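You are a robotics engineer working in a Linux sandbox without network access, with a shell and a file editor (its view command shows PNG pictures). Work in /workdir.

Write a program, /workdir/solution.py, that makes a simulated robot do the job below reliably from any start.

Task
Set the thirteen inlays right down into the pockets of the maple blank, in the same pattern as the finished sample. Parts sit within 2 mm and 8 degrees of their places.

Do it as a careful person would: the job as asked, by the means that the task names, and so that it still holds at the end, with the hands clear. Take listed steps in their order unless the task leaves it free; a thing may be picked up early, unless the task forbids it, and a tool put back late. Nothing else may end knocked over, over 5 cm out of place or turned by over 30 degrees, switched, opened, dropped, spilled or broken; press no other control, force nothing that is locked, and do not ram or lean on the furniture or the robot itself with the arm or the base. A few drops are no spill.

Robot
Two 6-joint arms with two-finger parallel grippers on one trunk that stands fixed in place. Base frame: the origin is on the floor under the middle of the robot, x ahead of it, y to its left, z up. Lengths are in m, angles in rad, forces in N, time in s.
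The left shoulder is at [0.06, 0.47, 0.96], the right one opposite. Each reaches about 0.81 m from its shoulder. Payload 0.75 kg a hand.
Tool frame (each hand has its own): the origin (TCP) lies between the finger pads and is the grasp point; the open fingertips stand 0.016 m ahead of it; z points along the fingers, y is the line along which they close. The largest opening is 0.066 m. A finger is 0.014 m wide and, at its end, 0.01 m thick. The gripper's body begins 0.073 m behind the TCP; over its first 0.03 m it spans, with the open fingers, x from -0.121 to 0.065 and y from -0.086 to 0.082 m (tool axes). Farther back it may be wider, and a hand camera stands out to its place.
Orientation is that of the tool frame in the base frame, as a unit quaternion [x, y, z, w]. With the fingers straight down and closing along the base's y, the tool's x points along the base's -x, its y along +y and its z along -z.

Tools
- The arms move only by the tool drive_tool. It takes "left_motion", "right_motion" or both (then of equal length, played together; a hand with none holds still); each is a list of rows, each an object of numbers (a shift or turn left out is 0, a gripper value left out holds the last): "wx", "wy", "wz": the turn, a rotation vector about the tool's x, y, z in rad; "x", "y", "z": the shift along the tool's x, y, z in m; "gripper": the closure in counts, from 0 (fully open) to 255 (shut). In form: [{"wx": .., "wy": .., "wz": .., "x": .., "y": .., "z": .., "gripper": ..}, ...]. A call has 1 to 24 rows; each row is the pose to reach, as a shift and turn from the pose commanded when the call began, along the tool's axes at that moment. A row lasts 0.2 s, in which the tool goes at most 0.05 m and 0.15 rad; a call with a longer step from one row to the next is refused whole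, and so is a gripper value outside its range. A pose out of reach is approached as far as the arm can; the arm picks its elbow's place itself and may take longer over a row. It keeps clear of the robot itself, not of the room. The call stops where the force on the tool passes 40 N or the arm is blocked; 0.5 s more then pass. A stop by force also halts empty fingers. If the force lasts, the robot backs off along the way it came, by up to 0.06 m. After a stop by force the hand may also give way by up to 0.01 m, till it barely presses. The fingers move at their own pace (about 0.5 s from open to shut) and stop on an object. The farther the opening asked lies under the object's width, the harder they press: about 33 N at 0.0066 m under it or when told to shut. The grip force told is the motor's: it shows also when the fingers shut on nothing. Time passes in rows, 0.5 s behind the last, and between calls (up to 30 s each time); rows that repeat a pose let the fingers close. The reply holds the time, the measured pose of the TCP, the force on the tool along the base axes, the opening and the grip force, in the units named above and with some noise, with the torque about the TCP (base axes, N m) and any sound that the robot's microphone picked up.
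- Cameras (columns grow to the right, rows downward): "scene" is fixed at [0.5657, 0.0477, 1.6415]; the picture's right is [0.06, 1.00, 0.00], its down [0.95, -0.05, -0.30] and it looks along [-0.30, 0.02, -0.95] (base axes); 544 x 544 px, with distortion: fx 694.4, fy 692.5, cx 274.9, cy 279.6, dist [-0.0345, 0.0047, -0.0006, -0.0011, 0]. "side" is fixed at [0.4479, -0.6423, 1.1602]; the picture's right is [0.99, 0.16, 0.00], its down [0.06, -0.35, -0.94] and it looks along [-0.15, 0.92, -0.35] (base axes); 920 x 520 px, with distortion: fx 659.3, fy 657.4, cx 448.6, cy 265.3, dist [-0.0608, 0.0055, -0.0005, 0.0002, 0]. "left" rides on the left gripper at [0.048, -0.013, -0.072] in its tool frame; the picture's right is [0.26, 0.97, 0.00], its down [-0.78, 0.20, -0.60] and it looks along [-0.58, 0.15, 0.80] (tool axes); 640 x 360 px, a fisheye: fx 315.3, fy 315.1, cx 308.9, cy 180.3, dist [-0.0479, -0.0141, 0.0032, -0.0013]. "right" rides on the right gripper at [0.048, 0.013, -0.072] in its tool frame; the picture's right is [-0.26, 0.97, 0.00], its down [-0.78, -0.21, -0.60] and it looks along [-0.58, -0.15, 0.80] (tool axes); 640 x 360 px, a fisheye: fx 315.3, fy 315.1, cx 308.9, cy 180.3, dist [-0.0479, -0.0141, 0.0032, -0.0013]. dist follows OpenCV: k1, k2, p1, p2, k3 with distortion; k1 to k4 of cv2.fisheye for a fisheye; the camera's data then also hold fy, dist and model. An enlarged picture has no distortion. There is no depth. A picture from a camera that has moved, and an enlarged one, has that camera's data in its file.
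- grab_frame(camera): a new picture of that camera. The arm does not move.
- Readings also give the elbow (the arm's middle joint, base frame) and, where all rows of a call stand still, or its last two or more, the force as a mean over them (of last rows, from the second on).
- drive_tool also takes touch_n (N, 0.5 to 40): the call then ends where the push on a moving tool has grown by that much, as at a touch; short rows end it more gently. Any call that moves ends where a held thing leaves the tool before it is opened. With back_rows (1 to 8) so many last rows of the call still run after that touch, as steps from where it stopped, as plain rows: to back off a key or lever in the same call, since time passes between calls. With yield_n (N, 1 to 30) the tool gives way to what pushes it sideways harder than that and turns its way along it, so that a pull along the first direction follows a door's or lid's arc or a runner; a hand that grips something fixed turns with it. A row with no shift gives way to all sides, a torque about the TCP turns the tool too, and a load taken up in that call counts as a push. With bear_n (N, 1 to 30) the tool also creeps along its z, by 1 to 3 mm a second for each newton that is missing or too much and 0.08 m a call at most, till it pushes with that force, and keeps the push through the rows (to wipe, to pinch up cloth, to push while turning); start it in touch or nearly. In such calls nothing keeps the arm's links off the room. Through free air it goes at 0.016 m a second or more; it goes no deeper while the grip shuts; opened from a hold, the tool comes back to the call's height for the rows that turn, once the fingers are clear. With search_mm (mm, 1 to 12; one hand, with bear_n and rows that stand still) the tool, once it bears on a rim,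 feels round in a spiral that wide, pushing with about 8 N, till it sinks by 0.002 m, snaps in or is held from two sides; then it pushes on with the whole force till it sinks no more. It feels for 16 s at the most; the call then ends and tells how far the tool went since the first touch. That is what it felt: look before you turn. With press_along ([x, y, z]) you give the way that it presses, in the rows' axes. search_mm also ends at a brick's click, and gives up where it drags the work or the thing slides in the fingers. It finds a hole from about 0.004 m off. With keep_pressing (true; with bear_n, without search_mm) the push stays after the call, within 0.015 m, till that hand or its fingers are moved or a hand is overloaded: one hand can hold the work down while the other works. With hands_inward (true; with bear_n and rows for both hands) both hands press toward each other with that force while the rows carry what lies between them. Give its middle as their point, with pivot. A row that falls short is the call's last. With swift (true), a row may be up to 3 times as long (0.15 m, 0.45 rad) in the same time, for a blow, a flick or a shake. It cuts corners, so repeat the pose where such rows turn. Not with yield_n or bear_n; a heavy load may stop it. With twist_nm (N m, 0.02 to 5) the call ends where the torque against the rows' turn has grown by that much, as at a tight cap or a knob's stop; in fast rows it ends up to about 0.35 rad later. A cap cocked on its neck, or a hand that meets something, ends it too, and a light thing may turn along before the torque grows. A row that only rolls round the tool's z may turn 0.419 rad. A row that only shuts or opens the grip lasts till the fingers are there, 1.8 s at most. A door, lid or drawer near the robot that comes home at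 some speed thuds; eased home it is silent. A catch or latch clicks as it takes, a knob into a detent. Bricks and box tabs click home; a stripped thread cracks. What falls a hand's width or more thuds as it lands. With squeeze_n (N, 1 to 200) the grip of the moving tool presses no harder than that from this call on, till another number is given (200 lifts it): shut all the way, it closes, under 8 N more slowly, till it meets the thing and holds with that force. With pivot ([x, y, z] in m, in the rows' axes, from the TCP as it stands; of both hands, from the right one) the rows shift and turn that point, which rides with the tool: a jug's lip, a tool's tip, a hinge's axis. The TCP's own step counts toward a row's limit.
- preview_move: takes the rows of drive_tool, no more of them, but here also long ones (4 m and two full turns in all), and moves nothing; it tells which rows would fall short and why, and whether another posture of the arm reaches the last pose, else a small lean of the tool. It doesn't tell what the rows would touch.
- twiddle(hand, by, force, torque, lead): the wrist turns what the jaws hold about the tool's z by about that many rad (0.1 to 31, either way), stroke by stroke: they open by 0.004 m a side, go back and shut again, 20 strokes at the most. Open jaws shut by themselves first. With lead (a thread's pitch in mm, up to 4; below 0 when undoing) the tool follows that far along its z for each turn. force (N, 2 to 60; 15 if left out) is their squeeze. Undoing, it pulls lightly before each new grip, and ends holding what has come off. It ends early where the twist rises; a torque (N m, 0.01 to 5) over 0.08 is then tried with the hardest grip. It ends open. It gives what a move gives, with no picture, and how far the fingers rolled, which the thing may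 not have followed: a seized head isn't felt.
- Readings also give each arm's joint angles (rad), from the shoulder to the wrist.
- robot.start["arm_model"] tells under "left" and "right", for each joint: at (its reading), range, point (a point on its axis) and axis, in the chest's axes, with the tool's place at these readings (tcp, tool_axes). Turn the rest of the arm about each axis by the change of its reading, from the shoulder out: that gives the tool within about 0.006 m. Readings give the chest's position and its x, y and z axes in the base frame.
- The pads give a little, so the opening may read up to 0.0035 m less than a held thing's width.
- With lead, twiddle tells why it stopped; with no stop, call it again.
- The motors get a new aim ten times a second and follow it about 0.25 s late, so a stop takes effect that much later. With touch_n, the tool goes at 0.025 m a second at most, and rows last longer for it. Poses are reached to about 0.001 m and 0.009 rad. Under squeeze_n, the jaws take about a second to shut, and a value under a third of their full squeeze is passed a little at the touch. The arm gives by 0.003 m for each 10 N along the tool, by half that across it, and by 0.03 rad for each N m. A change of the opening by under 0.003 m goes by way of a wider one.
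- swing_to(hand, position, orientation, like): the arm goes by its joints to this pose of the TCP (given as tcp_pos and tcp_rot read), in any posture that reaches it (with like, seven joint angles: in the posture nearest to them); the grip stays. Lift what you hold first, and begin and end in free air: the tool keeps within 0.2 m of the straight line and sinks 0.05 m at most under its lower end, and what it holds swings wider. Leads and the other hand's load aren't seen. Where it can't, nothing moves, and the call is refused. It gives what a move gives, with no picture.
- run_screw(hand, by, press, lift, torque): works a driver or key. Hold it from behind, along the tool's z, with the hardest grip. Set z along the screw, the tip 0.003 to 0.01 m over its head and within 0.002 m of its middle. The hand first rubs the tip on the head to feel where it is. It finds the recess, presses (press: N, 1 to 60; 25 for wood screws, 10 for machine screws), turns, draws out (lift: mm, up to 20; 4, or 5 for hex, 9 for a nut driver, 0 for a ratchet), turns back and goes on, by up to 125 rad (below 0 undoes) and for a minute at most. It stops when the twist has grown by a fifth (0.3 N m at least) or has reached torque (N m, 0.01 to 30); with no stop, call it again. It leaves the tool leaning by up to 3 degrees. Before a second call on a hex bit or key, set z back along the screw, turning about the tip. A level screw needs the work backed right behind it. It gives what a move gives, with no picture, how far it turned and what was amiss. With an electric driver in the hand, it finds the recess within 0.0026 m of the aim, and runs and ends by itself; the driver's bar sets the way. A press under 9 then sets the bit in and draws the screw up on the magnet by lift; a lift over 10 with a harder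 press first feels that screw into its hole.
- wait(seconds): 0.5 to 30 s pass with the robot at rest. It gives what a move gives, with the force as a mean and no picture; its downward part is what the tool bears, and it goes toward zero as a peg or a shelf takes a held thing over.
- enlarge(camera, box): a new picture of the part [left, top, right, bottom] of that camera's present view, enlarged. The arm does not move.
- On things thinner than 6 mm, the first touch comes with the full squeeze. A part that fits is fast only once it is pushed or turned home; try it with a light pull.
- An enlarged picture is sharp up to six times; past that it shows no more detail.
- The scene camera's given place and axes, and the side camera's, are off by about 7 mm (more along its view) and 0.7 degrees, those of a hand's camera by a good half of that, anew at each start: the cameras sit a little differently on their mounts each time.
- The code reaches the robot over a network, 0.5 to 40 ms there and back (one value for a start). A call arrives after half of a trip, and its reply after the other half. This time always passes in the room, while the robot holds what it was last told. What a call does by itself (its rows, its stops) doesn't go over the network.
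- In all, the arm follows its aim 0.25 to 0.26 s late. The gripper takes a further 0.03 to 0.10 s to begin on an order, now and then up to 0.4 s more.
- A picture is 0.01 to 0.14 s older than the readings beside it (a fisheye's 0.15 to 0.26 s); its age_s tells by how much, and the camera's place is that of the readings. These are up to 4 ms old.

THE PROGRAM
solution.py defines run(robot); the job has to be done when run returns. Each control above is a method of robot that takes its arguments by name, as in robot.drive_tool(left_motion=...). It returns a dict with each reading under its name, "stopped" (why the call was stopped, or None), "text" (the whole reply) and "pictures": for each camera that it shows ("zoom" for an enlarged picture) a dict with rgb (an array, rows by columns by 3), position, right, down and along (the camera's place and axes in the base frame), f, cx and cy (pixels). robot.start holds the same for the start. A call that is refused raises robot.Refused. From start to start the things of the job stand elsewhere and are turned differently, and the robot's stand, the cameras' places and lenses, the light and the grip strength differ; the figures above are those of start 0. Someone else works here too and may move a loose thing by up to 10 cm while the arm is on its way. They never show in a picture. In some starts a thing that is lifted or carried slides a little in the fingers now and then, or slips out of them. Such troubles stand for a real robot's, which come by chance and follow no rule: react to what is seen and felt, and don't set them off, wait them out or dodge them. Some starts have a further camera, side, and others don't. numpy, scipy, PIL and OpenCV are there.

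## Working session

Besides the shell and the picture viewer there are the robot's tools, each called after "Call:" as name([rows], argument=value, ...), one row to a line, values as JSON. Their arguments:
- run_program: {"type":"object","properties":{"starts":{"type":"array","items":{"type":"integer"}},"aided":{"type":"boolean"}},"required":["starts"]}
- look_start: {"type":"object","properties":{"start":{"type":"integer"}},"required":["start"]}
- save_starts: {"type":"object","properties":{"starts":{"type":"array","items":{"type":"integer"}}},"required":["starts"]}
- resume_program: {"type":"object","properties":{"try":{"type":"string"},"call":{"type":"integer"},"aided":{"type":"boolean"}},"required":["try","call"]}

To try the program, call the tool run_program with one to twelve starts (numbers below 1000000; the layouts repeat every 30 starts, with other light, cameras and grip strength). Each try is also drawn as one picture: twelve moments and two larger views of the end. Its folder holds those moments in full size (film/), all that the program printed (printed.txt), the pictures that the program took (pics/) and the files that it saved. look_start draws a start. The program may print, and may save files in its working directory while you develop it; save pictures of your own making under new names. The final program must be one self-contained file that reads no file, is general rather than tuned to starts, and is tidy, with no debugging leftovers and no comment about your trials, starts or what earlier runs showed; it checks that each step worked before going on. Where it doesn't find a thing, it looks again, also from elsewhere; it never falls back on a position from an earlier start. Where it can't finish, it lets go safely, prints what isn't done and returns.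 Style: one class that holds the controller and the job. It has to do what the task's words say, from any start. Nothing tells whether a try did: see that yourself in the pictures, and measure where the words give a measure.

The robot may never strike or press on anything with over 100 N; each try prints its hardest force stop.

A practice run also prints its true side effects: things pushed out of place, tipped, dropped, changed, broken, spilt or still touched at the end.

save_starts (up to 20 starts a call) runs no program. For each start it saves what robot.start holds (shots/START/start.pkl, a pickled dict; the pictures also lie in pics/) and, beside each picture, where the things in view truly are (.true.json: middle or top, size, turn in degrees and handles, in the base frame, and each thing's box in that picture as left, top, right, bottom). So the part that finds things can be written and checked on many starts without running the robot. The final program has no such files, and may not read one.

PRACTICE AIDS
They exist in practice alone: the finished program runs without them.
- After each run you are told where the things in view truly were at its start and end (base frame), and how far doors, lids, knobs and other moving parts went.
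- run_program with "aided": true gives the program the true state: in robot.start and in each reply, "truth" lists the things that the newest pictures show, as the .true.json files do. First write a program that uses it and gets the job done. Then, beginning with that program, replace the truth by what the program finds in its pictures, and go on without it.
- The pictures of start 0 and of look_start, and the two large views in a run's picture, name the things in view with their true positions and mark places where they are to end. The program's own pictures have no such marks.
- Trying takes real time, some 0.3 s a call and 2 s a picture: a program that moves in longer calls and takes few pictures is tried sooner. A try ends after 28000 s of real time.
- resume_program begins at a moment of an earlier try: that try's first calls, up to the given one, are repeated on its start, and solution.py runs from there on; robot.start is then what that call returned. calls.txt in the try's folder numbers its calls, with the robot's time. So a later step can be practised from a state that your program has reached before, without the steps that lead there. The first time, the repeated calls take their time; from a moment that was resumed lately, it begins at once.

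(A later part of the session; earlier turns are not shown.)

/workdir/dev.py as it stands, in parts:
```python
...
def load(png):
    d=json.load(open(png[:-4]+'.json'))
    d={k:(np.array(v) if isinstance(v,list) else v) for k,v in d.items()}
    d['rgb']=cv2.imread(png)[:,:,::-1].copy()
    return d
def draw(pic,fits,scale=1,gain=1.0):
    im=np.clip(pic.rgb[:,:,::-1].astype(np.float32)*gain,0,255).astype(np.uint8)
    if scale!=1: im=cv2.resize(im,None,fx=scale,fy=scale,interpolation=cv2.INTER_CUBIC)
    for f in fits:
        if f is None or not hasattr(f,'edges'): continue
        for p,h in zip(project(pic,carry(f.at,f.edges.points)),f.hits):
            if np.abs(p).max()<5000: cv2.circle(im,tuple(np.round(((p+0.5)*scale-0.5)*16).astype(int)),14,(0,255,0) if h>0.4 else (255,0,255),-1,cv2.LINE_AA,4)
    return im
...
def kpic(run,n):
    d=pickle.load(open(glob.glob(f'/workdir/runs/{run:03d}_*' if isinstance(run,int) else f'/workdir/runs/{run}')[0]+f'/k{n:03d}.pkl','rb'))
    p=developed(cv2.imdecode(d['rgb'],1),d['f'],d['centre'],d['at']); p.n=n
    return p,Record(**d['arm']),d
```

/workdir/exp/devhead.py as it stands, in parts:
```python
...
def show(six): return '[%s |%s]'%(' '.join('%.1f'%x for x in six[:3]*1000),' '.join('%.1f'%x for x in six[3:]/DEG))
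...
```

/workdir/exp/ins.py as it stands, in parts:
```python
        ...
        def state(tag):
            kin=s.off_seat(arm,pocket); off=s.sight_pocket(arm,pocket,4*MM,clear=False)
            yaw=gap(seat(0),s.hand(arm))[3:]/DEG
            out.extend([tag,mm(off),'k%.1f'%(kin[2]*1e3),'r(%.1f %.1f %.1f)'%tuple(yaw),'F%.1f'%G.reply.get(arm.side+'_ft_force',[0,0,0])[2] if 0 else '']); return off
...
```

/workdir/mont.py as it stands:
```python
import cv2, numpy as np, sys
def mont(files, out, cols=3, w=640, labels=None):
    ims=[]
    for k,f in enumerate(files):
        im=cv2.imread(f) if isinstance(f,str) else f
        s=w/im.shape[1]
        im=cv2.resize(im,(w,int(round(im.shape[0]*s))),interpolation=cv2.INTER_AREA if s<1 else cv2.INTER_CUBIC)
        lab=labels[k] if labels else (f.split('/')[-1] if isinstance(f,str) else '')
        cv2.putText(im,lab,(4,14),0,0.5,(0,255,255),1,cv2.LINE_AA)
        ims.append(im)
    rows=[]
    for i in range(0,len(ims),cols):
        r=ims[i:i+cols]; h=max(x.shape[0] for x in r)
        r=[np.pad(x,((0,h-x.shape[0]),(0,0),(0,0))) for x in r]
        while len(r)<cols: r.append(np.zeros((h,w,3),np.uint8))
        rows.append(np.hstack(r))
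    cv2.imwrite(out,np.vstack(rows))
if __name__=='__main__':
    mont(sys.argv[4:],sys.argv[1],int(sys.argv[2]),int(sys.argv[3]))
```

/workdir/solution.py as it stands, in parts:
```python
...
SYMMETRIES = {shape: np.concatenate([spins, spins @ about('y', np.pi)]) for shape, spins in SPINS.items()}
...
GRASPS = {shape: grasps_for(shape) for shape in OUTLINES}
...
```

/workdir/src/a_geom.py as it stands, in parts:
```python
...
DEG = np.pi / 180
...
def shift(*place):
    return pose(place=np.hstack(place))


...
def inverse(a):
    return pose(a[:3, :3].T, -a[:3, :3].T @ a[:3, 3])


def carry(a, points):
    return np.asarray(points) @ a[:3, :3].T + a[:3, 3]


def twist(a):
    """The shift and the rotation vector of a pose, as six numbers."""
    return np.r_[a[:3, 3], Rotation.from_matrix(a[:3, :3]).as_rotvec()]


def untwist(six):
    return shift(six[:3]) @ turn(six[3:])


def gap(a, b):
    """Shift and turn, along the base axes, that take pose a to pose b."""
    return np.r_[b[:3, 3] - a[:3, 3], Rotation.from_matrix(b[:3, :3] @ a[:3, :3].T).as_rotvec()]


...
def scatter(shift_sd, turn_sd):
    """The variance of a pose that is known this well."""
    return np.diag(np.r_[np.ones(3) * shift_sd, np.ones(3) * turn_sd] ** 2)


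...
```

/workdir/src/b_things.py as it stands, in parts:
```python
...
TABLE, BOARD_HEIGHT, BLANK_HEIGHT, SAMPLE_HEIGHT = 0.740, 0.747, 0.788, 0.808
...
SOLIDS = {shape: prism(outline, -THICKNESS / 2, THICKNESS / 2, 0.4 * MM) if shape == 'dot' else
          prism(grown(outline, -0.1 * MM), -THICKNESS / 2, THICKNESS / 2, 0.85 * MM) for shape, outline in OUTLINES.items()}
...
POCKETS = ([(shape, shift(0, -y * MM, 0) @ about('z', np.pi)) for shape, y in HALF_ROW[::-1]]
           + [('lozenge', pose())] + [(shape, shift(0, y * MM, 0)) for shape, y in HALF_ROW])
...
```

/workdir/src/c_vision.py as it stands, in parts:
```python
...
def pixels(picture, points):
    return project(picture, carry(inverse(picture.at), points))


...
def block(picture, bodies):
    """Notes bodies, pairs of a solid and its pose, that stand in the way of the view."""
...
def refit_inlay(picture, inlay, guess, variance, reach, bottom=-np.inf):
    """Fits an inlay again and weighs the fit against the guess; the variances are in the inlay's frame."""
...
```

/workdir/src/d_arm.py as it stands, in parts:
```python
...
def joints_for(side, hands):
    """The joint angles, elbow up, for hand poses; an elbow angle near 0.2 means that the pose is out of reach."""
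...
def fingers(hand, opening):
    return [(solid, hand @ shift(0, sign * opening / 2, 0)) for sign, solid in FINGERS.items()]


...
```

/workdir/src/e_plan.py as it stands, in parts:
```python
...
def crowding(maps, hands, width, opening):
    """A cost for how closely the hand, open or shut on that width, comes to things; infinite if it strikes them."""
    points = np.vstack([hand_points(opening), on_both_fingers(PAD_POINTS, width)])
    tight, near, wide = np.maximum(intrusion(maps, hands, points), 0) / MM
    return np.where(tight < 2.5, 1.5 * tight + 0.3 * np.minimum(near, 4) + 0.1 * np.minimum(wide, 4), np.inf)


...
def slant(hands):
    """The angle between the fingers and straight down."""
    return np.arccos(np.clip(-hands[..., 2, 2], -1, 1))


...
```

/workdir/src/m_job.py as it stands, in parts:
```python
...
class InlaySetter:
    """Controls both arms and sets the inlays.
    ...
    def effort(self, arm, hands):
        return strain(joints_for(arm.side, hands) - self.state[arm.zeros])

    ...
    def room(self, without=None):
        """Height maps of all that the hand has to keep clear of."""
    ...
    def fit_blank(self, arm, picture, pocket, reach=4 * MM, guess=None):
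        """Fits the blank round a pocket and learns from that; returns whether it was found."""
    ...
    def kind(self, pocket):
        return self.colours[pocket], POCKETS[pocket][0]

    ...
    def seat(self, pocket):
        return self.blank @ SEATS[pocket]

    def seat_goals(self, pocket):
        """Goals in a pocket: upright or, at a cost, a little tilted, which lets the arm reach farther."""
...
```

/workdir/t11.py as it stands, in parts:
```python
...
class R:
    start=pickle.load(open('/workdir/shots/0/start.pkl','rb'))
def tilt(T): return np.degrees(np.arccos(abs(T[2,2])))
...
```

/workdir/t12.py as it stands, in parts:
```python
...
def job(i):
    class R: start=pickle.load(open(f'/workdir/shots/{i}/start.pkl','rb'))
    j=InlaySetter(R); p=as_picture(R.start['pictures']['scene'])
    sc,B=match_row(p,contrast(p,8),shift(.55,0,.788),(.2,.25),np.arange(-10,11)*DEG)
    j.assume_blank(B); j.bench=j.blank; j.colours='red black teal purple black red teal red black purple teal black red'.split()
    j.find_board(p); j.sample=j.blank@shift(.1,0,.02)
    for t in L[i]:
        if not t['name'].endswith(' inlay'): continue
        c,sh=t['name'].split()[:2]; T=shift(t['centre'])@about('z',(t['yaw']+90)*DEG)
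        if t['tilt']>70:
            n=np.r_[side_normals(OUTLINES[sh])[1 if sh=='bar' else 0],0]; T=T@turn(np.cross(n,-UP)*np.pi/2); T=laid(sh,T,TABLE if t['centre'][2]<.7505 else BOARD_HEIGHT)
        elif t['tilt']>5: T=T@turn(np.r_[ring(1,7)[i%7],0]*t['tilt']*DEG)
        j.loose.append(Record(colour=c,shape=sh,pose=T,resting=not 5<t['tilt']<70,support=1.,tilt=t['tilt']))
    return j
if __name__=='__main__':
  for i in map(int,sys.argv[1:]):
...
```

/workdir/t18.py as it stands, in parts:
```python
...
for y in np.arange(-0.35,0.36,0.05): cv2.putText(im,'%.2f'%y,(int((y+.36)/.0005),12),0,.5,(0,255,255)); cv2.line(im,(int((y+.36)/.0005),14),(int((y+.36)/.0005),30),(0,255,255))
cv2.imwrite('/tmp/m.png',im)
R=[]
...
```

```bash
cd /workdir && cat > t20.py <<'EOF'
from t12 import *
i,k=map(int,sys.argv[1:3]); j=job(i); sh=POCKETS[k][0]; G=GRASPS[sh]; maps=j.room(); print(j.seat(k)[:3,3])
for goal in j.seat_goals(k):
  for side,arm in j.arms.items():
    hands=np.concatenate([shift(0,0,1e-3)@goal.at@S@G.hands for S in SYMMETRIES[sh]]); w=np.tile(G.widths,len(SYMMETRIES[sh]))
    ok=(slant(hands)<64*DEG); hands,w=hands[ok],w[ok]
    q=joints_for(side,hands); e=j.effort(arm,hands)
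    good=np.flatnonzero(np.isfinite(e))
    if len(good):
        c=np.array([crowding(maps,hands[g:g+1],w[g],w[g]+2.5e-3)[0] for g in good]); g=good[np.argmin(np.minimum(c,50)+e[good])]
        print(side,show(gap(j.seat(k),goal.at)),'e %.1f c %.1f'%(e[g],c[list(good).index(g)]),'slant %.0f w%.0f'%(slant(hands[g])/DEG,w[g]*1e3),q[g].round(2))
    else:
        g=np.argmin(np.maximum(q[:,1]-1.19,0)+np.maximum(.48-q[:,2],0)); print(side,show(gap(j.seat(k),goal.at)),'none','slant %.0f w%.0f'%(slant(hands[g])/DEG,w[g]*1e3),q[g].round(2))
EOF
python3 t20.py 8 10;  python3 t20.py 3 4
```

```text
[0.6062 0.013  0.7895]
left [  0.00   0.00   0.00 |  0.00   0.00   0.00] none slant 60 w8 [-0.9   1.19  0.77  1.21  0.8   1.52]
right [  0.00   0.00   0.00 |  0.00   0.00   0.00] none slant 6 w8 [ 0.74  1.31  0.2  -0.07  1.56  0.76]
left [ -0.01  -0.44   0.24 |  5.00  -0.09   0.00] none slant 60 w8 [-0.91  1.24  0.67  1.17  0.87  1.65]
right [ -0.01  -0.44   0.24 |  5.00  -0.09   0.00] none slant 60 w8 [ 0.93  1.33  0.49 -1.09  0.86  1.56]
left [ -0.01  -0.78   0.41 |  9.00  -0.16  -0.00] none slant 60 w8 [-0.92  1.29  0.57  1.14  0.93 -1.38]
right [ -0.01  -0.78   0.41 |  9.00  -0.16  -0.00] none slant 55 w8 [ 0.9   1.27  0.55 -0.95  0.81 -1.64]
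left [ -0.02  -1.04   0.51 | 12.00  -0.21   0.00] none slant 61 w8 [-0.93  1.34  0.47  1.11  0.98 -1.29]
right [ -0.02  -1.04   0.51 | 12.00  -0.21   0.00] none slant 55 w8 [ 0.89  1.23  0.64 -0.98  0.74  1.59]
left [ -0.02  -1.38   0.62 | 16.00  -0.28  -0.00] none slant 2 w22 [-0.69  1.3   0.2  -0.03  1.62 -2.25]
right [ -0.02  -1.38   0.62 | 16.00  -0.28  -0.00] e 1.3 c inf slant 56 w8 [ 0.88  1.19  0.73 -1.04  0.67  1.71]
left [  0.01   0.44   0.24 | -5.00   0.09   0.00] e 0.9 c 0.0 slant 60 w8 [-0.88  1.16  0.82  1.23  0.73 -1.72]
right [  0.01   0.44   0.24 | -5.00   0.09   0.00] none slant 7 w22 [ 0.7   1.31  0.2   0.09  1.56 -0.85]
left [  0.01   0.78   0.41 | -9.00   0.16  -0.00] e 0.4 c 0.0 slant 55 w8 [-0.85  1.12  0.84  1.05  0.67 -1.61]
right [  0.01   0.78   0.41 | -9.00   0.16  -0.00] none slant 3 w22 [ 0.72  1.31  0.2   0.04  1.6  -0.84]
left [  0.02   1.04   0.51 |-12.00   0.21   0.00] e 0.2 c 0.0 slant 55 w8 [-0.84  1.1   0.89  1.09  0.62  1.45]
right [  0.02   1.04   0.51 |-12.00   0.21   0.00] none slant 6 w22 [ 0.7   1.31  0.2   0.08  1.57 -0.85]
left [  0.02   1.38   0.62 |-16.00   0.28  -0.00] e 0.0 c 1.5 slant 50 w8 [-0.81  1.07  0.9   0.87  0.55 -1.53]
right [  0.02   1.38   0.62 |-16.00   0.28  -0.00] none slant 2 w22 [ 0.72  1.31  0.2   0.03  1.61 -0.83]
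left [ -0.44   0.01   0.85 | -0.09  -5.00   0.00] none slant 59 w8 [-0.9   1.19  0.76  1.18  0.8   1.55]
right [ -0.44   0.01   0.85 | -0.09  -5.00   0.00] none slant 8 w22 [ 0.72  1.31  0.2   0.02  1.5  -0.84]
left [ -0.78   0.01   1.50 | -0.16  -9.00  -0.00] none slant 57 w8 [-0.89  1.19  0.74  1.11  0.81 -1.53]
right [ -0.78   0.01   1.50 | -0.16  -9.00  -0.00] none slant 60 w22 [ 0.51  1.41  0.32  1.05  0.96 -1.58]
left [ -1.04   0.02   1.97 | -0.21 -12.00   0.00] e 1.3 c 1.2 slant 60 w8 [-0.9   1.19  0.78  1.21  0.8  -1.63]
right [ -1.04   0.02   1.97 | -0.21 -12.00   0.00] none slant 61 w22 [ 0.52  1.33  0.48  1.11  0.89 -1.71]
[0.61   0.     0.7895]
left [  0.00   0.00   0.00 |  0.00   0.00   0.00] none slant 60 w8 [-0.91  1.3   0.55  1.12  0.87 -1.5 ]
right [  0.00   0.00   0.00 |  0.00   0.00   0.00] none slant 60 w8 [ 0.91  1.3   0.55 -1.12  0.87 -1.64]
left [  0.00  -0.44   0.24 |  5.00  -0.00  -0.00] none slant 60 w8 [-0.92  1.41  0.33  1.05  0.97 -1.31]
right [  0.00  -0.44   0.24 |  5.00  -0.00  -0.00] none slant 60 w8 [ 0.9   1.24  0.67 -1.17  0.79 -1.49]
left [  0.00  -0.78   0.41 |  9.00  -0.00   0.00] none slant 3 w22 [-0.7   1.31  0.2  -0.04  1.6   0.87]
right [  0.00  -0.78   0.41 |  9.00  -0.00   0.00] none slant 55 w8 [ 0.88  1.2   0.7  -1.    0.73 -1.58]
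left [  0.00  -1.04   0.51 | 12.00   0.00  -0.00] none slant 6 w22 [-0.69  1.31  0.2  -0.08  1.57  0.88]
right [  0.00  -1.04   0.51 | 12.00   0.00  -0.00] e 1.2 c 0.0 slant 55 w8 [ 0.86  1.17  0.73 -1.01  0.68 -1.54]
left [  0.00  -1.38   0.62 | 16.00  -0.00  -0.00] none slant 2 w22 [-0.7   1.31  0.2  -0.03  1.62  0.87]
right [  0.00  -1.38   0.62 | 16.00  -0.00  -0.00] e 0.6 c 1.5 slant 56 w8 [ 0.85  1.14  0.81 -1.06  0.61 -1.42]
left [  0.00   0.44   0.24 | -5.00   0.00  -0.00] none slant 60 w8 [-0.9   1.24  0.67  1.17  0.79  1.49]
right [  0.00   0.44   0.24 | -5.00   0.00  -0.00] none slant 60 w8 [ 0.92  1.41  0.33 -1.05  0.97  1.31]
left [  0.00   0.78   0.41 | -9.00   0.00   0.00] none slant 55 w8 [-0.88  1.2   0.7   1.    0.73 -1.56]
right [  0.00   0.78   0.41 | -9.00   0.00   0.00] none slant 3 w22 [0.7  1.31 0.2  0.04 1.6  2.27]
left [  0.00   1.04   0.51 |-12.00  -0.00  -0.00] e 1.2 c 0.0 slant 55 w8 [-0.86  1.17  0.73  1.01  0.68  1.54]
right [  0.00   1.04   0.51 |-12.00  -0.00  -0.00] none slant 6 w22 [0.69 1.31 0.2  0.08 1.57 2.26]
left [  0.00   1.38   0.62 |-16.00   0.00  -0.00] e 0.6 c 1.5 slant 56 w8 [-0.85  1.14  0.81  1.06  0.61  1.42]
right [  0.00   1.38   0.62 |-16.00   0.00  -0.00] none slant 2 w22 [0.7  1.31 0.2  0.03 1.62 2.28]
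left [ -0.44   0.00   0.85 | -0.00  -5.00   0.00] none slant 59 w8 [-0.91  1.3   0.54  1.08  0.87 -1.47]
right [ -0.44   0.00   0.85 | -0.00  -5.00   0.00] none slant 59 w8 [ 0.91  1.3   0.54 -1.08  0.87 -1.67]
left [ -0.78   0.00   1.50 |  0.00  -9.00   0.00] none slant 63 w8 [-0.92  1.29  0.6   1.22  0.86 -1.6 ]
right [ -0.78   0.00   1.50 |  0.00  -9.00   0.00] none slant 63 w8 [ 0.92  1.29  0.6  -1.22  0.86 -1.55]
left [ -1.04   0.00   1.97 |  0.00 -12.00   0.00] none slant 60 w8 [-0.92  1.29  0.56  1.12  0.87 -1.5 ]
right [ -1.04   0.00   1.97 |  0.00 -12.00   0.00] none slant 60 w8 [ 0.92  1.29  0.56 -1.12  0.87 -1.64]
```

```bash
cd /workdir && grep -h "SIT" runs/01[457]_*/log.txt | wc -l; for r in runs/01[457]_*; do echo $r; grep "SIT" $r/log.txt | cut -c1-110; done; ls runs/014_start1 | grep -v "^[kv][0-9]"
```

```text
67
runs/014_start1
  65   125   SITS 2 pic 20 s0.74 c0.95 n50 [0.0 0.0 -0.4 |-0.3 0.2 -0.4]
 167   344   SITS 8 pic 46 s0.82 c1.00 n40 [0.0 0.0 -1.3 |-0.3 0.1 0.4]
 197   414   SITS 10 pic 53 s0.89 c1.00 n50 [-0.0 -0.0 -0.1 |0.3 -0.3 0.8]
 232   483   NOT SITTING 3 pic 62 s0.84 c1.00 n71 [-0.5 0.3 1.3 |-9.3 -13.8 1.3]
 234   487   NOT SITTING 3 pic 63 s0.86 c0.91 n56 [-0.1 0.3 0.4 |-9.1 -10.6 1.0]
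 270   545   SITS 9 pic 71 s0.98 c1.00 n48 [0.1 0.0 -0.0 |0.6 0.4 0.3]
 303   618   SITS 1 pic 78 s0.73 c1.00 n26 [0.0 0.0 0.5 |-0.3 0.3 0.0]
 337   689   SITS 5 pic 86 s0.90 c1.00 n33 [-0.1 -0.0 0.6 |-0.2 -0.2 -0.0]
 457   938   SITS 6 pic 114 s0.98 c1.00 n61 [0.0 -0.1 0.2 |0.0 -0.7 0.0]
 531  1080   NOT SITTING 12 pic 131 s0.93 c1.00 n76 [0.4 -0.0 1.1 |-0.7 8.0 -0.1]
 533  1086   NOT SITTING 12 pic 132 s0.64 c0.93 n52 [0.1 0.0 2.6 |-0.7 1.8 0.9]
 614  1226   SITS 3 pic 149 s0.96 c1.00 n48 [-0.1 0.2 0.9 |-0.6 -0.4 -0.4]
 687  1381   SITS 11 pic 163 s0.97 c1.00 n25 [-0.0 -0.0 -0.1 |0.2 -0.3 -0.0]
 716  1452   NOT SITTING 0 pic 170 s0.93 c1.00 n60 [-0.3 0.1 2.7 |-0.8 -8.4 -0.1]
 719  1459   NOT SITTING 0 pic 171 s0.98 c1.00 n49 [-0.1 -0.2 -0.2 |-0.0 -6.1 -0.2]
 778  1560   SITS 12 pic 184 s0.98 c1.00 n72 [0.0 0.0 0.3 |0.1 -0.7 -1.0]
 805  1612   SITS 4 pic 191 s0.84 c1.00 n40 [-0.0 0.0 -1.1 |-0.1 -0.1 -0.2]
 832  1665   SITS 7 pic 198 s0.73 c0.97 n25 [0.1 -0.0 0.7 |0.1 0.4 0.0]
 891  1777   SITS 0 pic 211 s0.94 c1.00 n55 [0.1 -0.1 0.3 |1.0 0.6 -0.2]
runs/014_start17
  67   137   SITS 2 pic 21 s0.95 c1.00 n42 [0.0 0.1 -0.1 |-0.9 0.1 -0.2]
  87   166   SITS 4 pic 28 s0.97 c1.00 n41 [0.0 -0.0 0.2 |-0.1 1.1 -0.4]
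 109   213   SITS 8 pic 35 s0.98 c1.00 n40 [0.0 -0.1 0.0 |1.2 1.0 0.6]
 132   272   SITS 10 pic 42 s0.88 c0.79 n50 [0.0 -0.1 -0.5 |1.2 0.4 -0.2]
 152   320   SITS 3 pic 49 s0.97 c1.00 n45 [-0.1 -0.0 -0.5 |0.4 -1.2 -0.0]
 181   372   SITS 9 pic 56 s0.98 c1.00 n50 [-0.1 -0.1 0.8 |0.9 0.2 0.4]
 225   480   NOT SITTING 1 pic 67 s0.73 c0.00 n17 [-0.2 0.2 -1.9 |-1.4 -1.8 0.0]
 228   490   NOT SITTING 1 pic 68 s0.02 c0.03 n26 [0.0 -0.0 0.3 |0.1 0.1 -0.0]
 270   566   SITS 5 pic 77 s0.96 c1.00 n25 [-0.0 -0.0 0.1 |0.6 0.3 -0.0]
 295   621   SITS 11 pic 84 s0.97 c1.00 n25 [-0.2 -0.0 1.0 |0.0 -2.0 0.0]
 334   694   SITS 6 pic 93 s0.97 c1.00 n60 [0.1 -0.0 -0.4 |0.4 -0.1 0.1]
 355   737   NOT SITTING 0 pic 100 s0.81 c0.65 n56 [-0.1 -0.2 -1.9 |1.5 -0.5 0.1]
 419   858   NOT SITTING 7 pic 115 s0.97 c1.00 n24 [0.0 0.0 1.6 |0.2 0.5 0.0]
 422   866   SITS 7 pic 116 s0.97 c1.00 n29 [-0.0 0.0 -0.3 |0.1 -0.9 -0.0]
 450   918   SITS 12 pic 123 s0.98 c1.00 n55 [0.1 0.1 0.8 |-1.0 1.0 0.1]
 540  1084   SITS 0 pic 142 s0.97 c1.00 n43 [0.1 -0.0 -0.6 |-0.2 0.7 -0.3]
runs/015_start1
  62   121   SITS 2 pic 20 s0.96 c1.00 n48 [-0.1 0.0 1.2 |-0.7 -0.8 0.1]
  85   164   SITS 4 pic 27 s0.87 c1.00 n39 [-0.0 0.0 0.4 |0.2 -0.4 -0.1]
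 110   219   SITS 8 pic 34 s0.97 c1.00 n38 [0.1 -0.0 -0.1 |0.3 0.3 0.1]
 150   306   SITS 10 pic 42 s0.92 c1.00 n45 [0.0 -0.0 0.7 |0.4 -0.0 -0.0]
 181   359   SITS 3 pic 49 s0.98 c1.00 n47 [-0.1 0.1 1.0 |-0.3 -0.6 0.2]
 207   398   SITS 9 pic 56 s0.95 c1.00 n46 [0.1 0.1 -0.0 |-0.2 -0.6 -0.0]
 243   474   SITS 1 pic 63 s0.79 c1.00 n25 [0.1 -0.0 0.2 |-0.0 0.9 -0.0]
runs/015_start12
  71   136   SITS 2 pic 22 s0.71 c0.99 n45 [0.0 0.0 -0.5 |-0.3 0.1 -0.4]
 183   373   SITS 8 pic 50 s0.94 c0.97 n64 [0.2 0.1 0.5 |-0.9 1.0 -0.1]
 245   494   SITS 3 pic 63 s0.99 c1.00 n61 [-0.1 0.1 0.1 |0.1 -0.7 0.3]
 268   527   SITS 9 pic 70 s0.97 c1.00 n46 [0.1 0.1 -0.3 |-0.3 -0.6 -0.1]
runs/015_start17
  67   136   SITS 2 pic 21 s0.95 c1.00 n41 [-0.0 0.0 -0.0 |-0.9 -0.7 -0.2]
  88   169   SITS 4 pic 28 s0.95 c1.00 n40 [0.0 -0.1 1.0 |-0.0 0.7 -0.1]
 108   196   SITS 8 pic 35 s0.97 c0.95 n39 [0.0 0.0 0.3 |-1.1 0.4 -0.4]
 133   259   SITS 10 pic 42 s0.96 c1.00 n40 [0.1 -0.0 -0.1 |0.6 0.3 0.1]
 156   300   SITS 3 pic 49 s0.89 c1.00 n44 [0.0 0.1 1.0 |0.5 0.4 0.2]
 182   349   SITS 9 pic 56 s0.95 c1.00 n48 [-0.1 -0.1 0.7 |0.1 -0.6 0.0]
 220   440   SITS 1 pic 66 s0.95 c1.00 n25 [0.1 -0.0 0.2 |0.2 1.0 -0.0]
runs/017_start1
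 205   351   SITS 4 pic 65 s0.92 c1.00 n39 [-0.0 -0.1 0.3 |0.1 -0.4 0.1]
 306   494   SITS 9 pic 105 s0.97 c1.00 n47 [0.1 0.1 0.4 |0.1 -0.6 0.1]
 429   680   SITS 7 pic 149 s0.97 c1.00 n29 [-0.0 0.1 -0.1 |0.1 -0.9 0.0]
 544   835   SITS 6 pic 190 s0.86 c1.00 n74 [0.0 0.1 0.7 |1.2 -2.3 1.1]
runs/017_start10
 150   239   NOT SITTING 9 pic 55 s0.96 c1.00 n62 [-0.5 -0.3 1.6 |5.9 -8.7 -0.1]
 152   244   NOT SITTING 9 pic 56 s0.87 c1.00 n59 [-0.1 -0.6 -0.6 |5.4 -5.5 -0.7]
 290   439   SITS 7 pic 102 s0.95 c1.00 n29 [-0.0 0.0 -0.2 |-0.3 -0.8 0.0]
 413   637   SITS 6 pic 144 s0.92 c1.00 n72 [0.0 -0.0 0.8 |0.6 -2.0 0.8]
 542   813   SITS 0 pic 187 s0.76 c0.79 n60 [0.1 -0.1 -0.5 |0.6 0.8 -0.6]
runs/017_start17
 131   205   SITS 4 pic 52 s0.98 c0.99 n40 [0.0 -0.0 0.5 |-0.3 0.5 -0.1]
 244   367   SITS 9 pic 93 s0.97 c1.00 n47 [0.1 0.0 0.6 |-0.0 -0.7 -0.0]
 346   510   SITS 7 pic 133 s0.74 c1.00 n24 [0.0 -0.0 0.6 |0.2 0.0 -0.0]
 449   649   SITS 6 pic 173 s0.98 c1.00 n57 [0.1 -0.1 0.2 |-0.2 0.8 0.4]
 556   808   SITS 0 pic 215 s0.96 c1.00 n45 [0.3 -0.1 -0.0 |0.3 0.1 -0.1]
calls.txt
film
film.png
log.txt
pics
printed.txt
solution.py
```

```bash
cd /workdir && cat > t21.py <<'EOF'
from dev import *
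import re
class R: start=pickle.load(open('/workdir/shots/0/start.pkl','rb'))
def replay(run,n,pocket,old=True):
    p,a,d=kpic(run,n); j=InlaySetter(R); j.colours='red black teal purple black red teal red black purple teal black red'.split()
    j.state[24:]=twist(d['blank'])[[0,1,5]]; j.done=set(d['done']); arm=j.arms[a.side]
    arm.mount=shift(3.8e-3*old,0,0)@a.mount; H=[p.at@inverse(arm.mount)]; j.hand=lambda arm:H[0]
    def learn(arm,spot,surprise,info): H[0]=spot@inverse(untwist(surprise))@inverse(spot)@H[0]
    j.learn=learn; block(p,fingers(H[0],a.opening)); seat=j.seat(pocket); block(p,[(SOLIDS[POCKETS[pocket][0]],seat)])
    ok=any(j.fit_blank(arm,p,pocket,r) for r in (4e-3,12e-3))
    p.bodies=[(s,at) for s,at in p.bodies if np.linalg.norm(at[:3,3]-seat[:3,3])>5e-3]+[(SOLIDS[POCKETS[k][0]],j.seat(k)) for k in j.done-{pocket}]
    return j,p
if __name__=='__main__':
  ims=[]
  for run in sorted(glob.glob('runs/01[457]_*')):
    for l in open(run+'/log.txt'):
        m=re.search(r'(SITS|NOT SITTING) (\d+) pic (\d+)',l)
        if not m: continue
        k,n=int(m[2]),int(m[3]); j,p=replay(run[5:],n,k); seat=j.seat(k); c,s=j.kind(k); I=Record(colour=c,shape=s); B=BLANK_HEIGHT+1e-3
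        A=refit_inlay(p,I,seat,scatter([.3e-3,.3e-3,.4e-3],[1*DEG,1*DEG,1.5*DEG]),0,B)
        F=refit_inlay(p,I,seat,scatter([.5e-3,.5e-3,3e-3],[5*DEG,5*DEG,2*DEG]),3e-3,B)
        print(run[5:],n,s[:3],m[1][0],'A s%.2f c%.2f'%(A.support,A.coloured),show(gap(seat,A.pose))[:22],'F s%.2f'%F.support,show(gap(seat,F.pose)),'d%.2f'%((F.merit-A.merit)/max(A.count,1)))
        if m[1][0]=='N':
            u=pixels(p,seat[:3,3]).astype(int); h=int(p.f*0.022/carry(inverse(p.at),seat[:3,3])[2]); ims.append(cv2.resize(draw(p,[A],gain=1.3)[max(u[1]-h,0):u[1]+h,max(u[0]-h,0):u[0]+h],(330,330)))
  ims+=[ims[0]*0]*(-len(ims)%4); cv2.imwrite('/tmp/m.png',cv2.vconcat([cv2.hconcat(ims[i:i+4]) for i in range(0,len(ims),4)]))
EOF
python3 t21.py | sed 's/  */ /g'
```

```text
014_start1 20 bar S A s0.74 c0.95 [ 0.04 0.02 -0.01 F s0.77 [ -0.02 -0.03 0.54 | 0.76 -0.25 -0.23] d0.03
014_start1 46 bar S A s0.91 c1.00 [ 0.02 0.07 -0.05 F s0.76 [ -0.01 0.03 -0.99 | -0.54 -0.02 0.22] d-0.15
014_start1 53 bar S A s0.92 c1.00 [ -0.01 -0.03 0.03 F s0.90 [ -0.01 0.01 0.58 | -0.18 -0.00 0.62] d-0.02
014_start1 62 dia N A s0.47 c1.00 [ -0.40 0.37 -0.28 F s0.96 [ -0.38 0.25 1.67 | -9.60 -17.02 1.53] d1.18
014_start1 63 dia N A s0.44 c0.95 [ 0.11 0.05 0.43 F s0.71 [ -0.84 0.97 -0.12 |-11.28 -11.49 -0.40] d0.70
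014_start1 71 dia S A s0.96 c1.00 [ 0.06 0.14 -0.06 F s0.96 [ 0.15 0.17 -0.08 | -0.27 -1.12 -0.04] d0.00
014_start1 78 dot S A s0.78 c1.00 [ -0.04 0.03 -0.00 F s0.66 [ -0.08 -0.02 0.22 | -0.29 -0.90 0.00] d-0.14
014_start1 86 dot S A s0.93 c1.00 [ -0.11 0.06 0.01 F s0.92 [ -0.14 0.02 0.06 | -0.38 -0.52 -0.02] d-0.00
014_start1 114 loz S A s0.97 c1.00 [ 0.01 -0.05 0.05 F s0.98 [ 0.03 -0.03 0.16 | -0.38 -1.45 -0.11] d0.01
014_start1 131 arr N A s0.91 c1.00 [ 0.99 0.22 0.09 F s0.98 [ 0.82 -0.12 1.50 | -0.13 7.56 -0.08] d0.06
014_start1 132 arr N A s0.89 c1.00 [ 0.43 0.32 0.94 F s0.96 [ -0.03 0.21 1.99 | 0.82 8.81 0.42] d0.59
014_start1 149 dia S A s0.92 c1.00 [ -0.17 0.18 -0.01 F s0.93 [ -0.19 0.23 0.03 | 0.41 -0.66 0.28] d0.02
014_start1 163 dot S A s0.96 c1.00 [ -0.10 -0.21 -0.12 F s0.97 [ -0.12 -0.13 -0.61 | 0.49 -0.67 0.01] d0.02
014_start1 170 arr N A s0.63 c1.00 [ -0.66 0.21 0.30 F s0.97 [ -0.56 0.22 2.60 | -0.74 -10.54 0.02] d0.27
014_start1 171 arr N A s0.86 c1.00 [ -0.23 -0.23 -0.13 F s0.95 [ -0.27 -0.27 -0.12 | -0.62 -8.12 -0.41] d0.17
014_start1 184 arr S A s0.98 c1.00 [ -0.19 -0.08 -0.08 F s0.98 [ -0.14 -0.02 -0.19 | 1.73 -1.44 -1.03] d0.01
014_start1 191 bar S A s0.94 c1.00 [ -0.06 -0.03 0.01 F s0.71 [ -0.03 0.00 -0.50 | 0.29 -0.03 -0.16] d-0.22
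014_start1 198 dot S A s0.77 c0.97 [ 0.07 -0.05 0.02 F s0.76 [ 0.09 -0.06 0.99 | -0.09 0.84 -0.00] d0.00
014_start1 211 arr S A s0.96 c1.00 [ 0.04 -0.28 0.18 F s0.94 [ 0.00 -0.08 1.10 | 1.12 1.40 -0.18] d0.00
014_start17 21 bar S A s0.93 c1.00 [ 0.07 0.19 0.02 F s0.96 [ 0.02 0.12 0.29 | -2.07 -1.04 0.06] d0.03
014_start17 28 bar S A s0.96 c1.00 [ 0.06 -0.06 0.04 F s0.98 [ 0.03 -0.15 0.24 | -0.87 0.39 -0.25] d0.01
014_start17 35 bar S A s0.98 c1.00 [ 0.06 0.08 0.07 F s0.98 [ 0.03 0.15 0.18 | 0.72 0.35 0.57] d0.00
014_start17 42 bar S A s0.93 c0.79 [ -0.05 -0.07 -0.06 F s0.74 [ 0.08 -0.15 -0.05 | 1.45 0.82 -0.06] d-0.19
014_start17 49 dia S A s0.98 c1.00 [ -0.02 -0.19 -0.18 F s0.96 [ -0.12 -0.04 -0.64 | 1.44 0.34 0.02] d-0.03
014_start17 56 dia S A s0.95 c1.00 [ -0.04 -0.09 0.05 F s0.96 [ -0.07 -0.04 0.21 | 0.27 -0.78 0.11] d0.01
014_start17 67 dot N A s0.78 c0.00 [ -0.14 0.25 -0.13 F s0.83 [ -0.21 0.17 -1.56 | -1.58 -2.15 -0.00] d-0.05
014_start17 68 dot N A s0.08 c0.05 [ 0.07 0.06 0.13 F s0.18 [ 0.10 0.14 3.44 | -0.14 -0.92 0.01] d0.06
014_start17 77 dot S A s0.96 c1.00 [ 0.02 -0.01 0.01 F s0.96 [ -0.01 -0.01 0.19 | 1.09 0.09 0.00] d0.01
014_start17 84 dot S A s0.95 c1.00 [ -0.31 0.11 0.10 F s0.97 [ -0.25 0.00 0.66 | -0.64 -2.10 0.00] d0.05
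014_start17 93 loz S A s0.96 c1.00 [ 0.02 0.05 -0.03 F s0.96 [ 0.02 0.02 -0.17 | -0.14 -0.00 0.15] d-0.00
014_start17 100 arr N A s0.79 c0.66 [ 0.13 -0.31 -0.15 F s0.75 [ 0.07 -0.40 -0.95 | 2.85 1.07 0.22] d-0.05
014_start17 115 dot N A s0.97 c1.00 [ -0.13 -0.05 0.09 F s0.97 [ -0.10 0.07 1.37 | 0.46 0.20 -0.01] d0.06
014_start17 116 dot S A s0.97 c1.00 [ -0.09 -0.02 -0.13 F s0.97 [ -0.03 -0.03 -0.24 | 0.11 -1.27 -0.00] d0.02
014_start17 123 arr S A s0.97 c1.00 [ 0.11 0.27 0.17 F s0.98 [ 0.11 0.08 1.10 | -0.97 1.27 0.10] d0.01
014_start17 142 arr S A s0.95 c1.00 [ 0.17 -0.17 -0.10 F s0.95 [ 0.18 -0.10 -0.44 | 0.39 1.20 -0.18] d0.01
015_start1 20 bar S A s0.89 c1.00 [ 0.01 0.05 0.03 F s0.88 [ 0.02 -0.05 0.13 | -1.40 -0.05 0.31] d0.01
015_start1 27 bar S A s0.87 c1.00 [ 0.02 0.07 0.06 F s0.85 [ 0.02 0.05 0.13 | 0.26 -0.60 -0.22] d-0.05
015_start1 34 bar S A s0.73 c1.00 [ 0.08 -0.08 -0.05 F s0.69 [ 0.15 -0.12 -0.62 | 0.42 0.85 0.33] d-0.04
015_start1 42 bar S A s0.92 c1.00 [ -0.01 -0.00 0.01 F s0.89 [ -0.01 0.02 0.19 | -0.22 -0.13 0.01] d-0.04
015_start1 49 dia S A s0.98 c1.00 [ -0.10 0.21 0.13 F s0.98 [ -0.17 0.18 0.32 | -0.36 -0.47 0.16] d0.00
015_start1 56 dia S A s0.95 c1.00 [ -0.08 -0.04 -0.02 F s0.95 [ -0.03 -0.03 0.02 | 0.22 -1.14 -0.01] d0.00
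015_start1 63 dot S A s0.81 c1.00 [ 0.00 0.01 -0.03 F s0.73 [ 0.18 0.03 0.65 | -0.53 1.36 -0.00] d-0.10
015_start12 22 bar S A s0.76 c0.99 [ -0.04 0.03 -0.03 F s0.68 [ 0.05 -0.00 -0.34 | 0.09 0.51 -0.30] d-0.07
015_start12 50 bar S A s0.91 c0.97 [ 0.21 0.12 -0.00 F s0.92 [ 0.40 0.10 0.62 | -1.00 2.01 -0.12] d0.02
015_start12 63 dia S A s0.99 c1.00 [ -0.03 0.12 0.10 F s0.99 [ -0.08 0.09 0.29 | 0.24 -0.34 0.35] d0.00
015_start12 70 dia S A s0.97 c1.00 [ 0.04 0.22 -0.15 F s0.97 [ 0.17 0.19 -0.36 | -0.28 -0.93 -0.06] d-0.00
015_start17 21 bar S A s0.96 c1.00 [ -0.08 0.08 -0.07 F s0.96 [ -0.03 0.03 -0.20 | -0.92 -1.53 -0.14] d0.02
015_start17 28 bar S A s0.95 c1.00 [ 0.06 -0.05 0.05 F s0.98 [ 0.03 -0.11 0.27 | -0.63 0.49 -0.08] d0.01
015_start17 35 bar S A s0.96 c0.95 [ 0.06 0.18 0.01 F s0.97 [ 0.05 0.06 0.04 | -1.97 0.50 -0.37] d0.01
015_start17 42 bar S A s0.96 c1.00 [ 0.14 -0.08 -0.04 F s0.96 [ 0.18 -0.04 0.03 | 1.44 0.51 0.16] d0.00
015_start17 49 dia S A s0.89 c1.00 [ 0.04 0.10 0.06 F s0.92 [ 0.02 0.12 0.48 | 1.29 0.86 0.01] d0.03
015_start17 56 dia S A s0.95 c1.00 [ -0.12 -0.18 0.08 F s0.96 [ -0.18 -0.14 0.27 | 0.10 -0.67 0.03] d0.00
015_start17 66 dot S A s0.95 c1.00 [ 0.11 0.00 0.03 F s0.95 [ 0.07 -0.00 0.10 | -0.05 0.97 0.00] d0.00
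017_start1 65 bar S A s0.92 c1.00 [ 0.00 -0.05 0.07 F s0.91 [ -0.03 -0.08 0.12 | -0.18 -0.45 0.03] d-0.00
017_start1 105 dia S A s0.96 c1.00 [ 0.12 0.10 0.02 F s0.97 [ 0.15 0.15 0.15 | -0.15 -0.91 -0.01] d-0.00
017_start1 149 dot S A s0.96 c1.00 [ -0.10 0.13 -0.13 F s0.97 [ -0.05 0.19 -0.19 | 0.46 -1.40 0.02] d-0.00
017_start1 190 loz S A s0.85 c1.00 [ 0.05 -0.09 0.16 F s0.87 [ 0.04 0.03 0.41 | 1.29 -2.84 1.00] d0.02
017_start10 55 dia N A s0.41 c1.00 [ -0.29 -0.50 0.35 F s0.98 [ -0.56 -0.41 1.60 | 6.59 -10.20 -0.08] d0.70
017_start10 56 dia N A s0.65 c1.00 [ -0.16 -0.27 -0.11 F s0.88 [ -0.33 -0.73 -0.22 | 6.66 -6.94 -0.25] d0.29
017_start10 102 dot S A s0.95 c1.00 [ -0.05 -0.02 -0.03 F s0.96 [ -0.05 -0.02 -0.00 | -0.36 -1.60 -0.01] d0.02
017_start10 144 loz S A s0.90 c1.00 [ 0.04 -0.07 0.13 F s0.92 [ 0.02 0.01 0.26 | 0.70 -2.31 0.77] d0.04
017_start10 187 arr S A s0.82 c0.80 [ 0.02 -0.00 -0.08 F s0.84 [ 0.11 -0.23 -0.67 | 1.21 1.44 -0.04] d0.03
017_start17 52 bar S A s0.97 c0.99 [ 0.05 -0.00 0.03 F s0.98 [ 0.03 -0.06 0.15 | -0.70 0.31 -0.09] d0.00
017_start17 93 dia S A s0.97 c1.00 [ 0.07 0.09 -0.01 F s0.97 [ 0.13 0.12 0.04 | -0.15 -0.80 -0.09] d0.00
017_start17 133 dot S A s0.91 c1.00 [ 0.06 0.06 0.04 F s0.82 [ 0.16 0.04 0.53 | 0.34 0.37 0.02] d-0.09
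017_start17 173 loz S A s0.98 c1.00 [ 0.10 -0.06 0.01 F s0.98 [ 0.10 -0.05 0.17 | -0.63 0.97 0.42] d0.01
017_start17 215 arr S A s0.96 c1.00 [ 0.14 -0.10 -0.05 F s0.96 [ 0.20 -0.10 -0.11 | 0.38 -0.64 -0.03] d-0.01
```

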